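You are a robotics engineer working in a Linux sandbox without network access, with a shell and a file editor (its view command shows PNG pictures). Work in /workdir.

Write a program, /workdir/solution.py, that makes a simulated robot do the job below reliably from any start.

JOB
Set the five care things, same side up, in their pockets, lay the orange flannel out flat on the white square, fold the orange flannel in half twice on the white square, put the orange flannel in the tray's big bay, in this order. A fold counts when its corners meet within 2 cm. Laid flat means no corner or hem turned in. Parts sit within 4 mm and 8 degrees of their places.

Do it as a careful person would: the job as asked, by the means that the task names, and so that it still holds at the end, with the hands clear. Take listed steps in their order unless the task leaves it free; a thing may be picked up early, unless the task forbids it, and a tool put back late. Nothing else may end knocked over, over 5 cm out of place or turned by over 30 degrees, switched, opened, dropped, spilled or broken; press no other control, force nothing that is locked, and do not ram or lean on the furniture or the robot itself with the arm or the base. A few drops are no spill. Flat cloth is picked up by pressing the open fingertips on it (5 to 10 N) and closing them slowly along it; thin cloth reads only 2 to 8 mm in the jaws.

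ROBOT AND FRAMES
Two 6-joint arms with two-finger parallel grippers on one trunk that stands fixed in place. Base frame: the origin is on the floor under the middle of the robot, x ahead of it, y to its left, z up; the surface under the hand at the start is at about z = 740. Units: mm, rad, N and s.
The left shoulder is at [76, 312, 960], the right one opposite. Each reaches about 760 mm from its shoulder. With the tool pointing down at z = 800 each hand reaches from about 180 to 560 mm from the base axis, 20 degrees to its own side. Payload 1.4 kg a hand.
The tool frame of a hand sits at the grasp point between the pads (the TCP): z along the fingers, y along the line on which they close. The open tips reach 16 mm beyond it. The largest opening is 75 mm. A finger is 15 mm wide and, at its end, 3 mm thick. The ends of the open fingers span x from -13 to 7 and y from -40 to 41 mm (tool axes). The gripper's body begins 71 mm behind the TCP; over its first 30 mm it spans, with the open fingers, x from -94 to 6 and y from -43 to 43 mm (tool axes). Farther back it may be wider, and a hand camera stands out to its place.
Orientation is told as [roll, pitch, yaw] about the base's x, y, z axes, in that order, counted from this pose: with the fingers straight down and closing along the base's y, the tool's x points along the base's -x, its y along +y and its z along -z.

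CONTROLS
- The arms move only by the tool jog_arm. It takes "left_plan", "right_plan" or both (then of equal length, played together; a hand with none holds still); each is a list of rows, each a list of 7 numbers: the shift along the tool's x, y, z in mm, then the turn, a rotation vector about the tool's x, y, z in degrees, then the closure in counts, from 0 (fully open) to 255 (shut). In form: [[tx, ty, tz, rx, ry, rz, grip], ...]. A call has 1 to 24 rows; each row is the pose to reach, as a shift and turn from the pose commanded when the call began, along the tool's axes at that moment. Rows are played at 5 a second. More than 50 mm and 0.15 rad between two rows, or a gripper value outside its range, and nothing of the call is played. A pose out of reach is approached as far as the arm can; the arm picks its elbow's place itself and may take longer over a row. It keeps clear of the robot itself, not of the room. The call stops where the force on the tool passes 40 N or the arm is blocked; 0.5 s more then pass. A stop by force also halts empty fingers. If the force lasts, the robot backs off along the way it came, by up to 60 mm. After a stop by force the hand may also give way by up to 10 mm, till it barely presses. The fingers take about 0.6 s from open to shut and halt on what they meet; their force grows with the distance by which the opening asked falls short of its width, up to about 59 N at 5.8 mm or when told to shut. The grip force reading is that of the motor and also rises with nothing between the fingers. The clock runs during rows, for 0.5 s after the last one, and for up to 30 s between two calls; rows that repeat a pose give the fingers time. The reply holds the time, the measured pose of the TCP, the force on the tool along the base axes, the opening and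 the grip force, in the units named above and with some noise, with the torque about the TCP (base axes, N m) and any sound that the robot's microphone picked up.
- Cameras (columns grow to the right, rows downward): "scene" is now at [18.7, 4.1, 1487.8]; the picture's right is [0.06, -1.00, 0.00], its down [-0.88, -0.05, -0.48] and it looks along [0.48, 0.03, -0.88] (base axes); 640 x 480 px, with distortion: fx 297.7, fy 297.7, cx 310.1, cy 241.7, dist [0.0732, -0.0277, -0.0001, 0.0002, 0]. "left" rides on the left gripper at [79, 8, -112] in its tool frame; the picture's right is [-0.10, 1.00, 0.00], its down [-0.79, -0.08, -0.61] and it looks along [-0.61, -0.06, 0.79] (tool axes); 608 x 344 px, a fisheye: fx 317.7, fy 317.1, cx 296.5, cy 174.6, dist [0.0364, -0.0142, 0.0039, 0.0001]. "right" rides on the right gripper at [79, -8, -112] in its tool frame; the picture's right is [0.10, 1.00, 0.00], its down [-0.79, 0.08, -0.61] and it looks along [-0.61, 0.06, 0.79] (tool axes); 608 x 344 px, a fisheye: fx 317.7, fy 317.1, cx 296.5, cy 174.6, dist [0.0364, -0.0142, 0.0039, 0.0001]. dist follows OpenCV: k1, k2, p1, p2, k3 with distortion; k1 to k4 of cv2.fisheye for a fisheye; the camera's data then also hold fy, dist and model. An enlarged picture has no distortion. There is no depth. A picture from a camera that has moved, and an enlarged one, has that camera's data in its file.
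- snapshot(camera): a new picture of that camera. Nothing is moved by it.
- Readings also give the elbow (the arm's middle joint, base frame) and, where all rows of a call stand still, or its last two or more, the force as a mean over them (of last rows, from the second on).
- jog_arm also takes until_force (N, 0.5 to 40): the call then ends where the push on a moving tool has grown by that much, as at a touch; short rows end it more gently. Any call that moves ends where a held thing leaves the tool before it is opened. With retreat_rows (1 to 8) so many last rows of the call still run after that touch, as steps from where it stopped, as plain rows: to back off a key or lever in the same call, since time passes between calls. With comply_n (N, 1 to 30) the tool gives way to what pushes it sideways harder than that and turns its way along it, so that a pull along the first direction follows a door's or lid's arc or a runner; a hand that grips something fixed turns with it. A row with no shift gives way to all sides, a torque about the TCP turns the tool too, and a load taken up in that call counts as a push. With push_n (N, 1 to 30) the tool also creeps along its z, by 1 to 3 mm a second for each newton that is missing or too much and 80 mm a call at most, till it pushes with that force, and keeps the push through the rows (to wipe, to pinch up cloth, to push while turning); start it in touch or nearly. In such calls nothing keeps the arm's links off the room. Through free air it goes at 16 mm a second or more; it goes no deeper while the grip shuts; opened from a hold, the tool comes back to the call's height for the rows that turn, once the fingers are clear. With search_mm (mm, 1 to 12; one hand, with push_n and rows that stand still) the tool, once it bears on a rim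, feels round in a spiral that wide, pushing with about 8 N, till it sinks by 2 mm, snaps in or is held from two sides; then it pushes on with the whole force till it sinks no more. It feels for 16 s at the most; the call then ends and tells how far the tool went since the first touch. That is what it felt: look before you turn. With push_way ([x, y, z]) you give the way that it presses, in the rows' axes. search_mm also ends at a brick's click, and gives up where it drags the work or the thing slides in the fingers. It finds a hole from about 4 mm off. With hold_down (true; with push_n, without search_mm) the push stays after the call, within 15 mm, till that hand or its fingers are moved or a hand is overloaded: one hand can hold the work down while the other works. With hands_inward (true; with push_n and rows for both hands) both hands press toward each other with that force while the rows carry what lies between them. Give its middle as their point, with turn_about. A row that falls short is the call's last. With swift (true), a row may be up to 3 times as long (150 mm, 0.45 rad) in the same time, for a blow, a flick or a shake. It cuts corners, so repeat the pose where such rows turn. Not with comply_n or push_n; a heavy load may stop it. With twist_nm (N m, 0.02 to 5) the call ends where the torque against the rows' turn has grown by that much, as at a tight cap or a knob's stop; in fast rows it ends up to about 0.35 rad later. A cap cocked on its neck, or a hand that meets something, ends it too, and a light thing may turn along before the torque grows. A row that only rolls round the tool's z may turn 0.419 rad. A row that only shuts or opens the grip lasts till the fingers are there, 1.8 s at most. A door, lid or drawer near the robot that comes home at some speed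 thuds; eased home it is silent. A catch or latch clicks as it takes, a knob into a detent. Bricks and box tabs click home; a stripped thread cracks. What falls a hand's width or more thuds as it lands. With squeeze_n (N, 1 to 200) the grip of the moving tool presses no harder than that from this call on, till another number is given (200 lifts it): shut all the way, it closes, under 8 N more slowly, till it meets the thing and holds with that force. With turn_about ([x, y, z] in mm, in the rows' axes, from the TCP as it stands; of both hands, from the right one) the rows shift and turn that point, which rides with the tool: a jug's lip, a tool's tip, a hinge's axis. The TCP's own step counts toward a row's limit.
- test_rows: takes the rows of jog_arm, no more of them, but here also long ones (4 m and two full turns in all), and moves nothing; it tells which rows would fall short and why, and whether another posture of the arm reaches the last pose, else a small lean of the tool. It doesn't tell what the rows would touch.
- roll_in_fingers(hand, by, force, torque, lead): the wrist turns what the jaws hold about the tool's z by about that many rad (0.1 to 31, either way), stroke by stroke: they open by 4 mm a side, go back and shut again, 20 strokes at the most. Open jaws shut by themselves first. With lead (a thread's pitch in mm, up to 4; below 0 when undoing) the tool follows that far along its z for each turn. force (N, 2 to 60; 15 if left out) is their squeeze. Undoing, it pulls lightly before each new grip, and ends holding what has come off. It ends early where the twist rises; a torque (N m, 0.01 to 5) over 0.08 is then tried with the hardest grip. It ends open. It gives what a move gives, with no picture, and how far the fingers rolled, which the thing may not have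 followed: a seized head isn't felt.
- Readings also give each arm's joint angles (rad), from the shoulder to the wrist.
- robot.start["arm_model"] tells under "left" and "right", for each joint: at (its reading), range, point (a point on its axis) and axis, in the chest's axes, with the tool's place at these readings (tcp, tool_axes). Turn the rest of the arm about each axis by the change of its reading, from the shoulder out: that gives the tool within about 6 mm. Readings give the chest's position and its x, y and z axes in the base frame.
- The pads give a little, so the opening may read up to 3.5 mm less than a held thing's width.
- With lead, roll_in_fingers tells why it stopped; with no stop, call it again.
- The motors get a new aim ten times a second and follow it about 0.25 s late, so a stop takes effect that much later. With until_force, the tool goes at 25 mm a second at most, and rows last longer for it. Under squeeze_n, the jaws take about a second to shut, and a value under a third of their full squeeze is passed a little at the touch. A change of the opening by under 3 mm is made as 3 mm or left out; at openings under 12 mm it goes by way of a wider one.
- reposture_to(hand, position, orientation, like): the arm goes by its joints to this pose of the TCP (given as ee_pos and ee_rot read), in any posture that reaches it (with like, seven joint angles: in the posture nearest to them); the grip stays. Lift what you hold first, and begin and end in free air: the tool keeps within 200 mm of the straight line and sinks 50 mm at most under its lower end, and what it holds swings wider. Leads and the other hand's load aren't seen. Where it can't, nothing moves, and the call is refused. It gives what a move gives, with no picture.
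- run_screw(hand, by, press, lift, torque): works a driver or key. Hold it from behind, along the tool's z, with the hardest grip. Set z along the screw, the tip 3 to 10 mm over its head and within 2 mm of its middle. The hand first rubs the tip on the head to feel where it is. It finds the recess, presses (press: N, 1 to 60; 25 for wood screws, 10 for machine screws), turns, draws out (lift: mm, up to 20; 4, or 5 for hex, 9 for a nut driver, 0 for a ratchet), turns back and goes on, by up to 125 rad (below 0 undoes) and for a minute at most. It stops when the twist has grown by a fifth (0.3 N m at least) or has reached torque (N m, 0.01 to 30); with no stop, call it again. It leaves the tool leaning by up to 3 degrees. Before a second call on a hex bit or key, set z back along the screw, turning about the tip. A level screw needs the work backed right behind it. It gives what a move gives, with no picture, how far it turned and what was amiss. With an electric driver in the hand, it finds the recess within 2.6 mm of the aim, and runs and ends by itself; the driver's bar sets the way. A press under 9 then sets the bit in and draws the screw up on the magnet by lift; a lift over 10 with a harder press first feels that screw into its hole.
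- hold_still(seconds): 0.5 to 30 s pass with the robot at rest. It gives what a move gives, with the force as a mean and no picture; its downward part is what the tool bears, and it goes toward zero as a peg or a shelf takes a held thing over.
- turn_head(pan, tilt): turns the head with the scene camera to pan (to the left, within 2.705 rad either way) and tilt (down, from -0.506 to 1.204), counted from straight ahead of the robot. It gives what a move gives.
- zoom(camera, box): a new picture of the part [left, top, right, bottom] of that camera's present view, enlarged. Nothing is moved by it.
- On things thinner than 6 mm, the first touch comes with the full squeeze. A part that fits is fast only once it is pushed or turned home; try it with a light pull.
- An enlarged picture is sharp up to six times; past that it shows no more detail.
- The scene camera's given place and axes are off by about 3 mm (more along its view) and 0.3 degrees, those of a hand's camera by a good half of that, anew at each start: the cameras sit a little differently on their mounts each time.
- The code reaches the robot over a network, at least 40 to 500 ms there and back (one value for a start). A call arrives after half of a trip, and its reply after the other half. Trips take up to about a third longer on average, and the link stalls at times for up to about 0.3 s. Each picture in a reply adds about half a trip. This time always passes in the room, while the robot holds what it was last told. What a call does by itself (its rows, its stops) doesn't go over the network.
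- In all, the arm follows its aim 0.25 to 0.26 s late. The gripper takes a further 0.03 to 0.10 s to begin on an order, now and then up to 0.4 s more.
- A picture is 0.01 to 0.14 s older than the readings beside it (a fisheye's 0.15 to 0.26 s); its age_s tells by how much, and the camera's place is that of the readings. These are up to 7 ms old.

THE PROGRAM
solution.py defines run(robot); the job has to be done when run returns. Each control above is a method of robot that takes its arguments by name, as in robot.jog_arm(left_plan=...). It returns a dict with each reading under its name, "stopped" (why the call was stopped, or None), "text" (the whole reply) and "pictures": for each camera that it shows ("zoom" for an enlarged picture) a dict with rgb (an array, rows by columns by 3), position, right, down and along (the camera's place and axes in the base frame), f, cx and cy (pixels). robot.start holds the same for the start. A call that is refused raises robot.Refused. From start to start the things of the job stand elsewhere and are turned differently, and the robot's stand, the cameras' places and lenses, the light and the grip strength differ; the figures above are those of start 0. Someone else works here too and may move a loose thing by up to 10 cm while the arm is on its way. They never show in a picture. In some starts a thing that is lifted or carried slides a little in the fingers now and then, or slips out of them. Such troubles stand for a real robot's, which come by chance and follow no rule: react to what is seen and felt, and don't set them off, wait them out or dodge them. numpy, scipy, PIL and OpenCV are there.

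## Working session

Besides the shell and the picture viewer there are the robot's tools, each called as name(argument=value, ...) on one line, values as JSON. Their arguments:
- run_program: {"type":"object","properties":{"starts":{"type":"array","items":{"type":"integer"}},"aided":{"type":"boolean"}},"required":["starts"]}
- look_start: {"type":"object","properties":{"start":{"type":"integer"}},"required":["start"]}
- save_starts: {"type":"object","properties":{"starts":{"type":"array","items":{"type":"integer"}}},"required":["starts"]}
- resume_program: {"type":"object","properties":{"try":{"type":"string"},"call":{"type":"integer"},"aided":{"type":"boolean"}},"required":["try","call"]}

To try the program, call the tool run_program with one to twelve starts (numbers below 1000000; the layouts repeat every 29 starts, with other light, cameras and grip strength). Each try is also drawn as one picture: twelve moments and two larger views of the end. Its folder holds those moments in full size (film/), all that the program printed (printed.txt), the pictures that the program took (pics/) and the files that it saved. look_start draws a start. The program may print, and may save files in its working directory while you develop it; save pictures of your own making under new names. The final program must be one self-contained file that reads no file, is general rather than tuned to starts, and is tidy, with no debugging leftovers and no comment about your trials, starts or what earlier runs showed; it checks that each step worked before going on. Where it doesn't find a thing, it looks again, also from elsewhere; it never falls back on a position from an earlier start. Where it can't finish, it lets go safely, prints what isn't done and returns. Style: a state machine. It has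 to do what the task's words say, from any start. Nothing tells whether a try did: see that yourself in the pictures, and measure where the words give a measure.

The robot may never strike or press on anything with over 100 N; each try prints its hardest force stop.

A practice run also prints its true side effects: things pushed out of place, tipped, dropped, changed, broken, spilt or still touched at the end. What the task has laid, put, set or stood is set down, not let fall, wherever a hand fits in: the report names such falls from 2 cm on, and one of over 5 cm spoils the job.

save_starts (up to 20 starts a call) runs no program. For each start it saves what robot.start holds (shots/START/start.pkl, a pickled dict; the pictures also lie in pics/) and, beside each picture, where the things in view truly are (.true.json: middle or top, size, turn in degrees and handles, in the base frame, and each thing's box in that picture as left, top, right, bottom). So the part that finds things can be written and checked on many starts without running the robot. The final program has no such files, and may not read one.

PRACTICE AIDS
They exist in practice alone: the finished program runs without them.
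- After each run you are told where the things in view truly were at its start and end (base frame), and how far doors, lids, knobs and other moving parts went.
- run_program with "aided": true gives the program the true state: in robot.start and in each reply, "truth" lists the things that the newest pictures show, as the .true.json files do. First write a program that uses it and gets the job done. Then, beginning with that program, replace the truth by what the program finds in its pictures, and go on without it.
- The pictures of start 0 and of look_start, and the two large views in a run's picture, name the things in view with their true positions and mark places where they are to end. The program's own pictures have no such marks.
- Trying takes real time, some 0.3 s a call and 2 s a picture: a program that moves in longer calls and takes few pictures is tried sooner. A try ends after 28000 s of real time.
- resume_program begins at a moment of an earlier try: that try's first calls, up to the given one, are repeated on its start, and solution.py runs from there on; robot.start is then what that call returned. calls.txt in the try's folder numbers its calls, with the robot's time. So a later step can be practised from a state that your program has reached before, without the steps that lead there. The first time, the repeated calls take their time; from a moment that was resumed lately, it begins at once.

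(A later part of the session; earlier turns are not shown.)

```bash
cd /workdir && ls && wc -l src/*.py dev/c2.py dev/log0.py && cat dev/c2.py && cat src/n_second.py
```

```text
__pycache__
_all.py
dev
pics
runs
shots
solution.py
src
start0
v
   117 src/a_geom.py
    79 src/b_kin.py
   174 src/c_edges.py
   122 src/d_shapes.py
   305 src/e_arm.py
   177 src/f_scene.py
   369 src/g_plan.py
   123 src/h_survey.py
   174 src/i_hands.py
   213 src/j_porter.py
    92 src/k_flannel.py
   140 src/l_scoop.py
   247 src/m_folder.py
   226 src/n_second.py
   114 src/z_main.py
     5 dev/c2.py
    98 dev/log0.py
  2775 total
@guarded
def run(robot):
    j=resume_any(robot,'126_*/ck_f2.pkl'); f=Stower(j.hands,j.head); FILM.append(1); j.folder=None
    f.turn_packet(f.look()); j.hands.park(); fl=f.look(); checkpoint('packet')
    f.stow(fl,22); j.hands.park(); note(f.out_of_bay(f.look())); checkpoint('in')
class SecondFold(ClothWork):
    """Clamps both far corners of the doubled flannel and turns that end over, like a page, onto the near end."""

    FLAP = 20.0

    def best_places(self):
        """Places on the square for the doubled flannel, first those at which the hands have most room."""
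        middle = self.table.square[:3, 3]
        places = [level([np.clip(378, middle[0] - 30, middle[0] + 30), middle[1] + aside]) for aside in range(-45, 90, 10)]

        def awkwardness(place):
            scoops = [Scoop.find(self.table, self.right, place + [96, aside, 0], toward(math.pi / 2), -1, [0]) for aside in (-58, -70)]
            return math.inf if None in scoops else scoops[1].dip + abs(place[1] - 125) / 1000

        return sorted(places, key=awkwardness)

    def lies_ready(self, flannel, spare):
        """Whether it lies lengthwise, with room for the right hand at its hems."""
        corners = flannel.corners
        length = corners[1:3].mean(0) - corners[[0, 3]].mean(0)
        return (np.linalg.norm(length) > 200 and abs(angle_of(length)) < 0.13 + spare / 100
                and np.linalg.norm(flannel.middle - self.best_places()[0]) < 25 + spare)

    def turn_strip(self, flannel):
        """Draw both ends round till it lies lengthwise, with the hems toward the right hand."""
        corners = flannel.corners
        length = max(corners[2:].mean(0) - corners[:2].mean(0), corners[1:3].mean(0) - corners[[0, 3]].mean(0), key=np.linalg.norm)
        holds = flannel.middle + np.outer([1, -1], length / 2 - unit(length) * 26)
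        self.swing(holds, flannel.middle, self.best_places(), -angle_of(length))

    def bear_on(self, arm, point, way):
        """Press both open fingertips evenly on the flannel, leaning along the way."""
        arm.grip = counts(56)
        tool = fingertips(point, 0, angle_of(way), 0.65)
        self.hands.travel({arm: shifted(tool, UP * 30)}, 4)
        self.hands.sight(arm, arm.picture(), rough=True)
        self.hands.press({arm: tool}, 3)
        arm.play([shifted(arm.aim, -way * give) for give in (2.4, 4.4, 6, 7.2, 8, 8, 8, 8, 8, 8)], push_n=14, push_way=arm.down())
        for _ in range(2):
            roll = np.clip(arm.torque @ way / 15, -0.04, 0.04)
            arm.play([nudged(arm.aim, [0, 0, 0, *(way * roll)], arm.tip)] * 3)
            note('level', roll, arm.torque @ way, arm.force, arm.tip - point)  #D

    def clamp_hems(self, flannel, along, inset):
        """The left hand gathers both hems into an arch. The right one slides a finger in, and along to the far corner."""
        left, way = self.left, across(along)
        hem = flannel.reach_from(flannel.corners[1] - along * inset, -way)
        scoop = Scoop.find(self.table, self.right, hem + along * 8, way, -1)
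        if scoop is None:
            raise Trouble("the flannel is out of reach")
        self.bear_on(left, hem + way * 30, -way)
        hem = level(left.tip) - way * 30
        scoop.touch_down(self.hands, hem - scoop.way * 20)
        for gap in (43, 36):
            left.set_opening(gap, 4, 2)
            door, height = scoop.opening_in(hem)
            if height > 6:
                scoop.enter(door, 16)
                break
        left.set_opening(56, 3, 1)
        self.hands.lift_off([left], 45)
        if height <= 6:
            raise Trouble("the flannel's hems did not rise")
        scoop.slide(level(scoop.tip) + along * ((flannel.corners[1] - scoop.tip) @ along - self.FLAP) + way * 8)
        if not scoop.clamp(1.85):
            raise Trouble("the flannel's hems were not caught")
        if FILM: tipshot(scoop.arm, 60)  #D
        return scoop

    def clamp_crease(self, flannel, along):
        """The left hand clamps the crease near the far corner. Gives the scoop, and the flannel as it lay before."""
        way = across(along)
        crease = flannel.reach_from(flannel.corners[2] - along * self.FLAP, way)
        scoop = Scoop.find(self.table, self.left, crease, -way, 1)
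        for depth in (18, 24, 30) if scoop else ():
            self.left.grip = counts(scoop.GAPE)
            self.hands.travel({self.left: scoop.pose(crease - scoop.way * 30, 30, opening=scoop.GAPE)}, 1, 45)
            flannel = self.look()
            crease = flannel.reach_from(flannel.corners[2] - along * self.FLAP, way)
            scoop.touch_down(self.hands, crease - scoop.way * 18)
            scoop.slide(crease + scoop.way * depth)
            if scoop.clamp(1.0):
                return scoop, flannel
            self.let_go(self.left)
        raise Trouble("the flannel's crease was not caught")

    def page(self, scoop, start, end):
        """The poses in which a clamp goes over in an arch and turns upside down, as far as the arm allows."""
        arm, radius, tools = scoop.arm, np.linalg.norm(end - start) / 2, []
        options = sorted(itertools.product(np.arange(0, 0.6, 0.05), np.arange(0, 1.4, 0.1), (0, 0.1, -0.1, 0.2, -0.2, 0.3, -0.3)),
                         key=lambda option: np.sum((np.array(option) * [2, 1, 2.5]) ** 2))
        for angle in np.arange(1, 13) / 12 * math.pi:
            reach = radius * (1 - 0.1 * abs(math.sin(2 * angle))) - 6 * math.sin(angle)
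            point = (start + end) / 2 - unit(end - start) * reach * math.cos(angle)
            height = 3 + 1.6 * angle + reach * math.sin(angle)
            for steeper, less, turn in options:
                tool = scoop.rolled(point, height, 0.52 - 0.3 * math.sin(angle) + steeper, arm.sign * (angle - less), turn)
                lowest = apply(tool, hand_points(5, 46))[:, 2].min() - TABLE - scoop.floor
                if lowest > min(height - 6, 14) and hand_is_clear(self.table, arm, tool, 20, 19):
                    tools.append(tool)
                    if angle > 3 or abs(angle - 1.57) < 0.1: note('page', arm.side, steeper, less, turn)  #D
                    break
            else:
                raise Trouble("the flannel is out of reach")
        return tools

    def fold(self, flannel, inset):
        corners = flannel.corners
        along = unit(corners[1:3].sum(0) - corners[[0, 3]].sum(0))
        way, width = across(along), np.linalg.norm(corners[3] - corners[0])
        hems = self.clamp_hems(flannel, along, inset)
        crease, flannel = self.clamp_crease(flannel, along)
        flaps = [(corners[1] - hems.tip) @ along + 3, (flannel.corners[2] - crease.tip) @ along - 6]
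        slack = width - 30 - (crease.tip - hems.tip) @ way
        self.left.move(crease.pose(level(crease.tip) + way * np.clip(slack, 0, 25), 4), step=6, rest=2)
        scoops = [hems, crease]
        starts = [level(scoop.tip) for scoop in scoops]
        note('flaps', width, slack, np.array(flaps), 'true', ((truly() - starts[0]) @ np.array([along, way]).T).round())  #D
        ends = [near + along * flap + way * depth for near, flap, depth in zip(flannel.corners[[0, 3]], flaps, (14, -16))]
        ends[1] = ends[0] + unit(ends[1] - ends[0]) * np.linalg.norm(starts[1] - starts[0])
        pages = [self.page(scoop, start, end) for scoop, start, end in zip(scoops, starts, ends)]
        stations = [{self.right: first, self.left: second} for first, second in zip(*pages)]
        home = {arm: arm.tool for arm in stations[0]}
        try:
            self.carry(stations[:3], 14, 3)
            if hems.leaves_layer():
                raise Trouble("one of the flannel's hems was missed")
        except Trouble:
            self.hands.together({arm: [station[arm] for station in (stations[1], stations[0], home)] for arm in home}, 14, 2)
            raise
        self.carry(stations[3:], 14, 2)
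        misses = {arm: apply(tool, TIP) - arm.tip for arm, tool in stations[-1].items()}
        play(self.hands.link, {arm: ([arm.within_limits(shifted(arm.aim, miss * s)) for s in (0.5, 1, 1, 1)], None) for arm, miss in misses.items()})
        note('held', *misses.values(), *[scoop.arm.tip - end for scoop, end in zip(scoops, ends)])  #D
        if FILM: snap(corners[[0, 3]].mean(0) + along * 50, 120)  #D
        self.let_go(*home)


class Stower(ClothWork):
    """Takes the folded flannel by its last crease with the right hand, and lays it in the tray's bay."""

    LIFT = ((8, 40, 0.6), (35, 90, 0.8), (60, 135, 1.0), (60, 190, 1.0))
    TOW = ((66, 190, 1.0), (66, 135, 1.0), (62, 112, 1.0), (42, 92, 0.9), (16, 66, 0.8), (-14, 38, 0.8), (-34, 18, 0.8), (-46, 11, 0.8))

    @classmethod
    def tow(cls, table, arm, turns=(0, 0.15, -0.15, 0.3, -0.3), sides=(-1, 1), margin=11):
        """The side for the hand's camera and the poses that lay the hanging flannel in the bay; None if that is out of reach."""
        for turn, side, quarter in itertools.product(turns, sides, (0, 1, -1)):
            scoop = Scoop(arm, wrap(yaw_of(table.tray), math.pi / 2) + quarter * math.pi / 2 + turn, side)
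            tools = scoop.track(table, level(apply(table.tray, BAY_CENTRE)), cls.TOW, margin)
            if tools:
                return side, tools
        return None

    @classmethod
    def reaches_bay(cls, table, arm, **options):
        """Whether the bay will be in reach when all things sit in their pockets."""
        full = copy.copy(table)
        full.things = [Thing(kind, table.pocket_pose(pocket), pocket) for kind in KINDS for pocket in kind.pockets]
        return cls.tow(full, arm, **options) is not None

    def way_in(self):
        way = self.tow(self.table, self.right) or self.tow(self.table, self.right, margin=5)
        if way is None:
            raise Trouble("the bay is out of reach")
        return way

    def take_plan(self, crease, way, side):
        """The scoop that takes the flannel at this point of its crease, and the poses that peel it off the table; or None."""
        scoop = Scoop.find(self.table, self.right, crease, way, side, (0, 0.1, -0.1, 0.2, -0.2))
        lift = scoop and scoop.track(self.table, crease + scoop.way * 20, self.LIFT, 11)
        return lift and (scoop, lift)

    def turn_packet(self, flannel):
        """Draw the flannel round till its last crease, which lies at the far side, faces the right hand."""
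        side, way = self.way_in()[0], toward(math.pi / 2)

        def awkwardness(place):
            plans = [self.take_plan(place - way * aside, way, side) for aside in (63, 78)]
            return math.inf if None in plans else plans[1][0].dip + np.linalg.norm(place - level([355, 150])) / 1000

        places = sorted((level([x, y]) for x in (330, 355, 380) for y in range(120, 271, 30)), key=awkwardness)
        holds = (flannel.corners - flannel.outward * 30)[[3, 1]]
        self.swing(holds, flannel.middle, places[:8], -math.pi / 2 - flannel.turn)

    def pin(self, point, way):
        """Hold the flannel down with the left hand's fingertips, which lean along the way."""
        self.left.grip = counts(5)
        options = sorted(itertools.product((0, 0.3, 0.6, 0.9), (0.6, 0.45, 0.75, 0.3)), key=lambda option: option[0] + abs(option[1] - 0.6))
        tools = (fingertips(point, 0, angle_of(way) + turn, tilt) for turn, tilt in options)
        tool = next((tool for tool in tools if self.clear(self.left, tool) and self.clear(self.left, shifted(tool, UP * 50))), None)
        if tool is None:
            raise Trouble("the flannel is out of reach")
        self.hands.press({self.left: tool}, 4)

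    def stow(self, flannel, depth):
        side, tow = self.way_in()
        way = toward(flannel.turn + math.pi / 2)
        crease = flannel.reach_from(flannel.middle, -way)
        plan = self.take_plan(crease, way, side)
        if plan is None:
            raise Trouble("the flannel is out of reach")
        scoop, lift = plan
        self.pin(crease + way * 55, -way)
        scoop.touch_down(self.hands, crease - scoop.way * 18)
        scoop.slide(crease + scoop.way * depth)
        self.hands.lift_off([self.left], 45)
        self.hands.park(self.left)
        if not scoop.clamp(2.8):
            raise Trouble("the flannel's crease was not caught")
        if FILM: tipshot(scoop.arm, 60)  #D
        self.carry([{self.right: lift[0]}], 10, 3)
        if scoop.leaves_layer():
            raise Trouble("a layer of the flannel was missed")
        self.carry([{self.right: tool} for tool in lift[1:]], 14, 1)
        if FILM: snap(self.right.tip, 120)  #D
        self.carry([{self.right: tow[0]}], 22, 5)
        self.carry([{self.right: tool} for tool in tow[1:]], 10, 2)
        if FILM: snap(self.right.tip, 140)  #D
        self.let_go(self.right)

    def out_of_bay(self, flannel):
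        """The shift that would bring all of the flannel inside the bay's walls."""
        points = apply(inverse(self.table.tray), flannel.view.on_plane(flannel.pixels, TABLE + BAY_FLOOR + 8)) - BAY_CENTRE
        beyond = np.maximum(np.array([points.max(0), -points.min(0)])[:, :2] - np.array(BAY_SIZE) / 2, 0)
        return self.table.tray[:3, :2] @ (beyond[1] - beyond[0])
```

```bash
cd /workdir && cat src/l_scoop.py src/m_folder.py
```

```text
def fingertips(point, height, yaw, tilt=0.0, lean=0.0):
    R = tool_axes(yaw, tilt, lean)
    return pose(R, level(point, height) - R @ TIP)


def hands_apart(one, other):
    """The gap between two shut hands at these poses."""
    return np.linalg.norm(apply(one, hand_points(5))[:, None] - apply(other, hand_points(5)), axis=-1).min()


def hand_is_clear(table, arm, tool, opening=5, margin=9):
    """Whether the arm reaches the pose, clear of the robot, and with the hand clear of all but the table and the flannel."""
    q = arm.easy_joints(tool, 0.52)
    if q is None or np.linalg.norm(np.maximum(arm.kin.chain(q)[1][3, ::2] - [PLATFORM_EDGE, PLATFORM_TOP], 0)) < 58:
        return False
    points = np.maximum(apply(tool, hand_points(opening, 46)), [0, -np.inf, TABLE + BAY_FLOOR + margin + 1])
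    return table.clearance(points, "cloth") > margin


def orange_at(view, points):
    """At which of the points of a grid a hand's camera sees the flannel."""
    colours = tints(view)
    return from_above(view, np.float32(colours[..., 0] - colours[..., 1]), points) > 0.9


class Scoop:
    """A hand that holds the flannel's edge flat, with one finger under it and one on it.

    heading: the way the fingers point; side: 1 with the hand's camera to the right of that, else -1;
    dip: how steeply they point down with the jaws open. As the jaws shut, they must point down more."""

    GAPE = 58.0

    def __init__(self, arm, heading, side, dip=0.33):
        self.arm, self.heading, self.side, self.dip = arm, heading, side, dip
        self.way, self.floor = toward(heading), 0.0

    @classmethod
    def find(cls, table, arm, point, way, side, turns=(0, 0.1, -0.1, 0.2, -0.2, 0.3, -0.3)):
        """A scoop that can slide under the flannel's edge at the point, as near as may be along the way; or None."""
        places = ((-20, 0, 0, cls.GAPE), (-20, 0, 30, cls.GAPE), (22, 10, 0, cls.GAPE), (22, -10, 0, cls.GAPE), (22, 0, 2, 3))
        options = itertools.product((0.33, 0.38, 0.45, 0.53, 0.62, 0.72), turns)
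        for dip, turn in sorted(options, key=lambda option: option[0] + abs(option[1]) / 2):
            scoop = cls(arm, angle_of(way) + turn, side, dip)
            if all(hand_is_clear(table, arm, scoop.pose(point + scoop.way * depth + across(way) * aside, height, opening=gap), gap)
                   for depth, aside, height, gap in places):
                return scoop
        return None

    def pose(self, point, height, dip=None, opening=3.0, turn=0.0):
        """The tool's pose with the lower fingertip over the point."""
        heading, dip = self.heading + turn, dip or self.dip + 0.18 * (1 - opening / self.GAPE)
        return fingertips(point + toward(heading) * math.sin(dip) * opening / 2, self.floor + height + math.cos(dip) * opening / 2,
                          heading + self.side * math.pi / 2, 0, self.side * (dip - math.pi / 2))

    def rolled(self, point, height, dip, roll, turn):
        """The pose of the shut jaws, rolled about the fingers."""
        tool = self.pose(point, height, dip, turn=turn)
        R = tool[:3, :3] @ rot_z(roll)
        return pose(R, apply(tool, TIP) - R @ TIP)

    def track(self, table, point, stations, margin):
        """Clear poses of the shut jaws at stations on their way through the point (run, height, best dip); or None."""
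        tools = []
        for run, height, best in stations:
            options = (self.pose(point + self.way * run, height, dip) for dip in sorted(np.arange(0.3, 1.3, 0.1), key=lambda dip: abs(dip - best)))
            tools.append(next((tool for tool in options if hand_is_clear(table, self.arm, tool, 12, margin)), None))
            if tools[-1] is None:
                return None
        return tools

    @property
    def tip(self):
        """The lower fingertip."""
        tips = apply(self.arm.tool, TIP + np.outer([-0.5, 0.5], [0, self.arm.opening, 0]))
        return tips[tips[:, 2].argmin()]

    def work_jaws(self, opening):
        """Open or close the jaws while the lower finger stays just over the table."""
        arm, gaps = self.arm, np.linspace(self.arm.opening, opening, 9)[[1, 2, 3, 4, 5, 6, 7, 8, 8]]
        heights = np.linspace(self.tip[2] - TABLE - self.floor, 2, 4)[[1, 2] + [3] * 7]
        tools = [self.pose(level(self.tip), height, opening=max(3.0, gap)) for height, gap in zip(heights, gaps)]
        arm.play([arm.kin.forward(arm.need_joints(tool)) for tool in tools], [counts(gap) for gap in gaps])

    def touch_down(self, hands, point):
        """Set the lower fingertip on the table."""
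        self.arm.grip = counts(self.GAPE)
        hands.press({self.arm: self.pose(point, 0, opening=self.GAPE)}, 2)
        self.floor = self.tip[2] - TABLE

    def slide(self, *points):
        """Slide the lower fingertip along the table; gives how far it lags behind the last point."""
        arm = self.arm
        stopped = arm.move(*[self.pose(point, 0, opening=arm.opening) for point in points], step=4, rest=2, push_n=2, push_way=arm.down())
        note('slid', stopped, self.floor, (self.tip - points[-1]) @ self.way, (self.tip - points[-1]) @ across(self.way), arm.force)  #D
        if FILM: tipshot(arm, 60)  #D
        if stopped:
            raise Trouble(stopped)
        return level(points[-1]) - level(self.tip)

    def enter(self, door, depth):
        """Slide the finger in at a point of the flannel's edge. It widens toward the side away from the camera."""
        door = door - across(self.way) * self.side * 3.5
        lag = self.slide(door - self.way * 16, door - self.way * 4)
        self.slide(door + lag, door + lag + self.way * depth)

    def opening_in(self, edge):
        """The place near a point of the flannel's edge at which that stands highest off the table, and the height."""
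        view, way, edge = self.arm.picture(), self.way, level(edge, self.floor)
        spots, heights, eye = np.arange(-36, 37.0), np.arange(-14, 26, 0.5), view.T[:3, 3]
        for _ in range(3):
            profile = heights[orange_at(view, edge + spots[:, None, None] * across(way) + heights[:, None] * UP).argmax(1)]
            if (profile > heights[0]).sum() < 20:
                raise Trouble("the flannel is not where it was")
            ray = edge + UP * np.percentile(profile[profile > heights[0]], 15) - eye
            edge = edge + way * ((eye + ray * (edge[2] - eye[2]) / ray[2] - edge) @ way)
        room = np.convolve(profile, np.ones(11) / 11, "same")
        best = np.where(np.abs(spots) < 13, room, -np.inf).argmax()
        note('opening', spots[best], room[best], profile[::4], (edge - self.tip) @ way)  #D
        if FILM: tipshot(self.arm, 60)  #D
        return edge + across(way) * spots[best], room[best]

    def clamp(self, least):
        """Shut the jaws just over the table; gives whether they hold cloth that is at least this thick."""
        for attempt in range(3):
            if attempt:
                self.work_jaws(26)
            self.work_jaws(least + 5)
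            self.arm.shut()
            if self.arm.opening < least + 5:
                break
        return self.arm.opening > least

    def leaves_layer(self):
        """Whether some of the flannel hangs or lies beneath the raised clamp."""
        view = self.arm.picture()
        orange = orange_at(view, apply(view.tool, [[[6, self.side * below, z] for below in range(7, 13)] for z in range(4, 15)]))
        note('beneath', orange.mean(), self.arm.opening)  #D
        if FILM: tipshot(self.arm, 70)  #D
        return orange.mean() > 0.3
class ClothWork:
    """What all steps with the flannel have in common."""

    def __init__(self, hands, head):
        self.hands, self.head, self.table = hands, head, hands.table
        self.left, self.right = hands.arms
        square = self.table.square
        yaw, middle = wrap(yaw_of(square), math.pi / 2), square[:3, 3]
        self.place = flat_pose(*(middle[:2] + np.clip([380, 130] - middle[:2], -14, 14)), yaw)

    def look(self):
        """The flannel from above."""
        rough = Flannel(self.head.overview(), 4.0)
        low, high = rough.outline.min(0) - 25, rough.outline.max(0) + 25
        flannel = Flannel(self.head.close_up([level([x, y]) for x in (low[0], high[0]) for y in (low[1], high[1])]))
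        note('flannel', flannel.corners[:, :2].round(), [round(flannel.slack(p)) for p in ([0,1],[1,2],[2,3],[3,0],[0,2],[1,3])], round(flannel.area ** 0.5), true_cloth())  #D
        return flannel

    def clear(self, arm, tool):
        return hand_is_clear(self.table, arm, tool)

    def overhang(self, flannel):
        """How far the flannel sticks out of the square."""
        return np.abs(apply(inverse(self.table.square), flannel.corners)[:, :2]).max() - SQUARE_OUTER / 2

    def carry(self, stations, step, rest):
        """Take the held flannel through the stations, each a pose for every hand that holds it."""
        stopped = self.hands.together({arm: [station[arm] for station in stations] for arm in stations[0]}, step, rest)
        for arm in stations[0]:
            if not 1.0 < arm.opening < 12:
                raise Trouble(f"the flannel is not in the {arm.side} hand")
        if stopped:
            raise Trouble(stopped)

    def let_go(self, *arms):
        """Open the jaws without pressing the lower finger down, and draw the fingers out along themselves."""
        steps = ((8, 4, 0), (14, 8, 0), (20, 11, 0), (22, 13, 0), (22, 13, 0), (22, 12, 7), (22, 10, 14), (22, 8, 22), (22, 8, 32), (22, 20, 42))
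        for _ in range(3):
            plans = {arm: ([arm.within_limits(shifted(arm.aim, UP * rise - arm.aim[:3, 2] * back)) for _, rise, back in steps],
                           [counts(max(gap, arm.opening)) for gap, _, _ in steps]) for arm in arms}
            if not play(self.hands.link, plans):
                break

    def give_up(self):
        """Set down whatever the hands hold and take them away."""
        holding = [arm for arm in self.hands.arms if arm.grip > 250 and arm.opening > 1.0]
        drops = {arm: max(0.0, min(arm.tip[2] - TABLE - 14, self.table.clearance(apply(arm.tool, hand_points(5)), "cloth") - 10))
                 for arm in holding}
        if holding:
            play(self.hands.link, {arm: ([arm.within_limits(shifted(arm.aim, -UP * drop * s)) for s in np.linspace(0.1, 1, 10)], None)
                                   for arm, drop in drops.items()})
        low = [arm for arm in self.hands.arms if arm.tip[2] < TABLE + 40 or arm in holding]
        if low:
            self.let_go(*low)

    def stroke(self, arm, start, end, other=None):
        """The plainest way to draw the flannel from one point to another with the fingertips, clear of the other
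        hand's stroke; None if there is none."""
        options = itertools.product((0, 0.4, -0.4, 0.9, -0.9, 1.4, -1.4), np.arange(-0.3, 0.8, 0.1))
        for roll, tilt in sorted(options, key=lambda option: abs(option[0]) / 3 + abs(option[1])):
            yaw = arm.bearing((start + end) / 2) + roll
            if all(self.clear(arm, fingertips(point, height, yaw, tilt)) for point in (start, end) for height in (0, 50)):
                drag = Drag(arm, fingertips(start, 0, yaw, tilt), end - start, 5.0)
                if other is None or min(hands_apart(shifted(drag.tool, drag.shift * s), shifted(other.tool, other.shift * s))
                                        for s in (0, 1)) > 50:
                    return drag
        return None

    def swings(self, arm, points, turn):
        """The ways in which a hand can draw the flannel through the points while it turns with it, the plainest first."""
        shares = np.linspace(-0.5, 0.5, len(points))
        options = itertools.product(np.arange(-1.0, 1.1, 0.25), np.arange(0, 0.85, 0.1))
        for roll, tilt in sorted(options, key=lambda option: abs(option[0]) / 4 + option[1]):
            yaws = arm.bearing(points.mean(0)) + roll + 0.8 * turn * shares
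            tools = [fingertips(point, 0, yaw, tilt) for point, yaw in zip(points, yaws)]
            if all(self.clear(arm, tool) for tool in [*tools, shifted(tools[0], UP * 50), shifted(tools[-1], UP * 50)]):
                yield tools

    def swing_plan(self, holds, middle, place, turn):
        """For each hand the poses that turn the flannel, held at two points, and take its middle to the place; or None."""
        ways = []
        for arm, hold in zip(self.hands.arms, holds):
            points = [middle + (place - middle) * s + rot_z(turn * s) @ (hold - middle + unit(hold - middle) * 2 * s)
                      for s in np.linspace(0, 1, 6)]
            ways.append(list(enumerate(itertools.islice(self.swings(arm, np.array(points), turn), 30))))
        for (i, first), (k, second) in sorted(itertools.product(*ways), key=lambda pair: pair[0][0] + pair[1][0]):
            if all(hands_apart(one, other) > 42 for one, other in zip(first, second)):
                note('swing', i, k, first[0][2, 2], second[0][2, 2], place)  #D
                return {self.left: first, self.right: second}
        return None

    def swing(self, holds, middle, places, turn):
        """Press on the flannel with the fingertips of both hands and draw it round, to the first place that they reach."""
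        ways = next(filter(None, (self.swing_plan(holds, middle, place, turn) for place in places)), None)
        if ways is None:
            raise Trouble("the flannel is out of reach")
        self.left.grip = self.right.grip = counts(5)
        push = self.hands.press({arm: way[0] for arm, way in ways.items()}, 5, 12)
        self.hands.together({arm: [shifted(tool, UP * (arm.tip[2] - TABLE)) for tool in way[1:]] for arm, way in ways.items()}, 8, 3, **push)
        self.hands.lift_off(ways, 55)


class Spreader(ClothWork):
    """Lays the flannel out flat on the square."""

    def on_its_place(self, flannel, spare):
        """Whether it lies fairly straight and well on the square, give or take some spare."""
        return (self.overhang(flannel) < spare - 3 and np.linalg.norm(flannel.middle - self.place[:3, 3]) < 24 + spare
                and abs(flannel.turn - yaw_of(self.place)) < 0.12 + spare / 200)

    def strokes(self, starts, ends):
        """Strokes of the right and the left hand, to be made together; None if they can't be."""
        first = self.stroke(self.right, starts[0], ends[0])
        second = first and self.stroke(self.left, starts[1], ends[1], first)
        return second and [first, second]

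    def draw_to_place(self, flannel):
        """Draw a corner at either side toward its place on the square: those that have to lead."""
        starts = flannel.corners - flannel.outward * 24
        ends = apply(self.place, Flannel.CORNERS * (Flannel.SIDE - 24 * math.sqrt(2)))
        need = ((ends - starts) * flannel.outward).sum(1)
        right, left = need[:2].argmax(), 2 + need[2:].argmax()
        drags = self.strokes(starts[[right, left]], ends[[right, left]])
        single = drags or self.stroke(self.right, starts[right], ends[right]) or self.stroke(self.left, starts[left], ends[left])
        note('spread', right, left, drags is not None)  #D
        if not single:
            raise Trouble("the flannel is out of reach")
        self.hands.draw(drags or [single], 4)

    def stretch(self, flannel):
        """Draw apart the two corners between which there is most slack."""
        corners = flannel.corners
        for pair in sorted(([0, 2], [1, 3], [0, 1], [3, 2], [0, 3], [1, 2]), key=flannel.slack, reverse=True):
            starts = (corners - flannel.outward * 18)[pair]
            way = unit(corners[pair[1]] - corners[pair[0]]) * (flannel.slack(pair) + 13)
            for share in (0.5, 0.1, 0.9):
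                drags = self.strokes(starts, starts + np.outer([-share, 1 - share], way))
                if drags:
                    note('stretch', pair, flannel.slack(pair), share)  #D
                    return self.hands.draw(drags, 4)
        raise Trouble("the flannel is out of reach")


class FirstFold(ClothWork):
    """Lifts the flannel by both ends of its middle line and lays it down doubled, the crease toward the robot."""

    PINCH_FORCE, HANG = 10, 145.0
    TOW = ((175, 122), (145, 105), (118, 93), (90, 78), (60, 57), (30, 32), (0, 6))

    def __init__(self, hands, head):
        super().__init__(hands, head)
        middle = self.table.square[:3, 3]
        self.crease = level([np.clip(330, middle[0] - 120, middle[0]), self.place[1, 3]])
        self.floor = {arm: 0.0 for arm in hands.arms}

    def pinch(self, tools):
        """Press the open fingertips on the flannel at these poses, close them together and lift a little."""
        for arm, tool in tools.items():
            self.hands.press({arm: tool}, self.PINCH_FORCE)
            self.floor[arm] = arm.tip[2] - TABLE
        for _ in range(4):
            rows = 1 + int(max(arm.opening - 7 for arm in tools) / 3.8)
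            grips = {arm: list(np.linspace(counts(arm.opening), counts(7), max(1, rows) + 1)[1:]) for arm in tools}
            stopped = play(self.hands.link, {arm: ([arm.aim] * len(grips[arm]), grips[arm]) for arm in tools}, squeeze_n=200)
            note('pinched', *[arm.opening for arm in tools], stopped)  #D
            if not stopped:
                break
            for arm in tools:
                arm.play([arm.aim] * 4, [counts(arm.opening)] * 4, push_n=self.PINCH_FORCE, push_way=arm.down())
        for arm in tools:
            arm.shut()
        self.hands.lift_off(tools, 25)

    def unpinch(self, *arms):
        """Set the ridge down again and smooth it out by opening the fingers on it."""
        self.hands.together({arm: [shifted(arm.tool, UP * (TABLE + self.floor[arm] + 2 - arm.tip[2]))] for arm in arms}, 8, 1)
        for arm in arms:
            arm.play([arm.aim] * 5, push_n=self.PINCH_FORCE, push_way=arm.down())
        play(self.hands.link, {arm: ([arm.aim] * 12, list(np.linspace(255, counts(60), 12))) for arm in arms})
        self.hands.lift_off(arms, 55)

    def side_corners(self, arm, near, far):
        """Where the hand's camera sees the two corners at its side of the flannel; None for one that doesn't show."""
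        flannel, along = Flannel(arm.picture()), unit(far - near)
        seen = [flannel.corner(corner, sense * along + across(along) * arm.sign, 36) for corner, sense in ((near, -1), (far, 1))]
        note('corners', arm.side, [c is not None and (c - k)[:2].round(1).tolist() for c, k in zip(seen, (near, far))])  #D
        return seen

    def unevenness(self, arm, near, far):
        """By how much the flannel's halves differ in length at the hand that has pinched it up."""
        way = unit(far - near)
        seen = self.side_corners(arm, near + way * 22, far - way * 22)
        lengths = [104.0 if corner is None else abs((corner - arm.tip) @ way) for corner in seen]
        note('uneven', lengths[1] - lengths[0], lengths, arm.opening)  #D
        return abs(lengths[1] - lengths[0])

    def holding(self, arm, point, height, yaw, tilt, lean=0.0):
        """A hand's pose on the ridge. It leans as told, or by more if its reach demands that."""
        tools = [fingertips(point, height + self.floor[arm], yaw, tilt, lean + math.copysign(more, lean))
                 for more in np.arange(0, 0.6, 0.04)]
        return next((tool for tool in tools if arm.comfortable(tool)), tools[0])

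    def double(self, tilts, yaw):
        """Lift the pinched ridge till the halves hang together, and tow them down so that it becomes the crease.
        tilts: each hand's at the first and at the last; the hands head along the ridge."""
        tips = np.array([level(arm.tip) for arm in tilts])
        middle, span = tips.mean(0), np.linalg.norm(tips[0] - tips[1]) * 1.025
        crease, trailing, last_yaw = self.crease, self.place[:3, 0], yaw_of(self.place) + math.pi / 2
        top = crease + trailing * self.TOW[0][0]

        def station(point, height, share, lean):
            heading = yaw + (last_yaw - yaw) * share
            return {arm: self.holding(arm, point + toward(heading) * arm.sign * span / 2, height, heading,
                                      first + (last - first) * share, -lean) for arm, (first, last) in tilts.items()}

        self.carry([station(middle, self.HANG, 0, 0)], 14, 1)
        note('hang', *[arm.opening for arm in tilts])  #D
        self.carry([station(middle + (top - middle) * s, self.HANG, s, 0.25 * s) for s in np.linspace(0.2, 1, 5)], 14, 4)
        self.carry([station(crease + trailing * run, height, 1, 0.55 - 0.3 * run / self.TOW[0][0]) for run, height in self.TOW], 10, 2)
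        for _ in range(3):
            if not play(self.hands.link, {arm: ([arm.aim] * 6, [counts(gap) for gap in (8, 15, 22, 30, 30, 30)]) for arm in tilts}):
                break
        self.hands.together({arm: [shifted(arm.tool, UP * 52 - trailing * 20)] for arm in tilts}, 10)

    def fold(self, flannel, gape, tolerance):
        left, right, corners = self.left, self.right, flannel.corners
        yaw = angle_of(corners[2:].sum(0) - corners[:2].sum(0))
        sides = {right: corners[[0, 1]], left: corners[[3, 2]]}
        insets = {right: toward(yaw) * 15, left: toward(yaw) * -19}
        end = sides[right].mean(0) + insets[right]
        tilts = {right: (right.least_tilt([end, level(end, 135)], yaw, least=0.25) or 0.6, 0.25), left: (-0.1, 0.0)}

        def tools(height):
            return {arm: fingertips(sides[arm].mean(0) + insets[arm], height, yaw, tilts[arm][0]) for arm in sides}

        left.grip = right.grip = counts(gape)
        self.hands.travel(tools(55), 4)
        for arm in sides:
            near, far = self.side_corners(arm, *sides[arm])
            if near is None or far is None:
                raise Trouble("the flannel is not where it was")
            sides[arm] = np.array([near, far])
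        self.pinch(tools(0))
        if any(not 1.0 < arm.opening < 3.6 or self.unevenness(arm, *sides[arm]) > tolerance for arm in sides):
            self.unpinch(left, right)
            raise Trouble("the flannel was not pinched up evenly")
        self.double(tilts, angle_of(left.tip - right.tip))
```

resume_program(try="126_start6", call=293, aided=true)

```text
start 6: the program ran to its end; ended at 619 s after 2 calls; force stops 0; side effects: none; picture: runs/127_start6/film.png
truly, at the start (base frame, mm): wooden care tray middle [347.0, -151.0, 751.0], turned 83.0 degrees; small wax tin middle [298.0, 447.0, 753.0], turned -70.0 degrees; crepe eraser middle [304.0, -412.0, 754.0], turned 3.0 degrees; small wax tin middle [663.0, -275.0, 753.0], turned 16.0 degrees; cream jar middle [620.0, 274.0, 764.0], turned -89.0 degrees; welt brush middle [548.0, 495.0, 758.0], turned -154.0 degrees; orange flannel middle [491.0, 185.0, 749.0], its own corners [[398.0, 99.0, 741.0], [533.0, 30.0, 743.0], [588.0, 272.0, 741.0], [446.0, 336.0, 741.0]], 57% lying open; white square top [347.0, 180.0, 740.0], turned -90.0 degrees; tray's big bay top [339.0, -217.0, 745.0], turned 83.0 degrees
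truly, at the end (base frame, mm): wooden care tray middle [347.0, -151.0, 751.0], turned 83.0 degrees; small wax tin middle [286.0, -78.0, 762.0], turned -161.0 degrees; crepe eraser middle [294.0, -11.0, 763.0], turned 83.0 degrees; small wax tin middle [423.0, -93.0, 762.0], turned 43.0 degrees; cream jar middle [355.0, -87.0, 773.0], turned -138.0 degrees; welt brush middle [399.0, -24.0, 767.0], turned -97.0 degrees; orange flannel middle [311.0, 192.0, 747.0], its own corners [[259.0, 135.0, 741.0], [262.0, 127.0, 743.0], [261.0, 124.0, 745.0], [260.0, 126.0, 749.0]], 27% lying open; white square top [347.0, 180.0, 740.0], turned -90.0 degrees; tray's big bay top [339.0, -217.0, 745.0], turned 83.0 degrees
EXC
```

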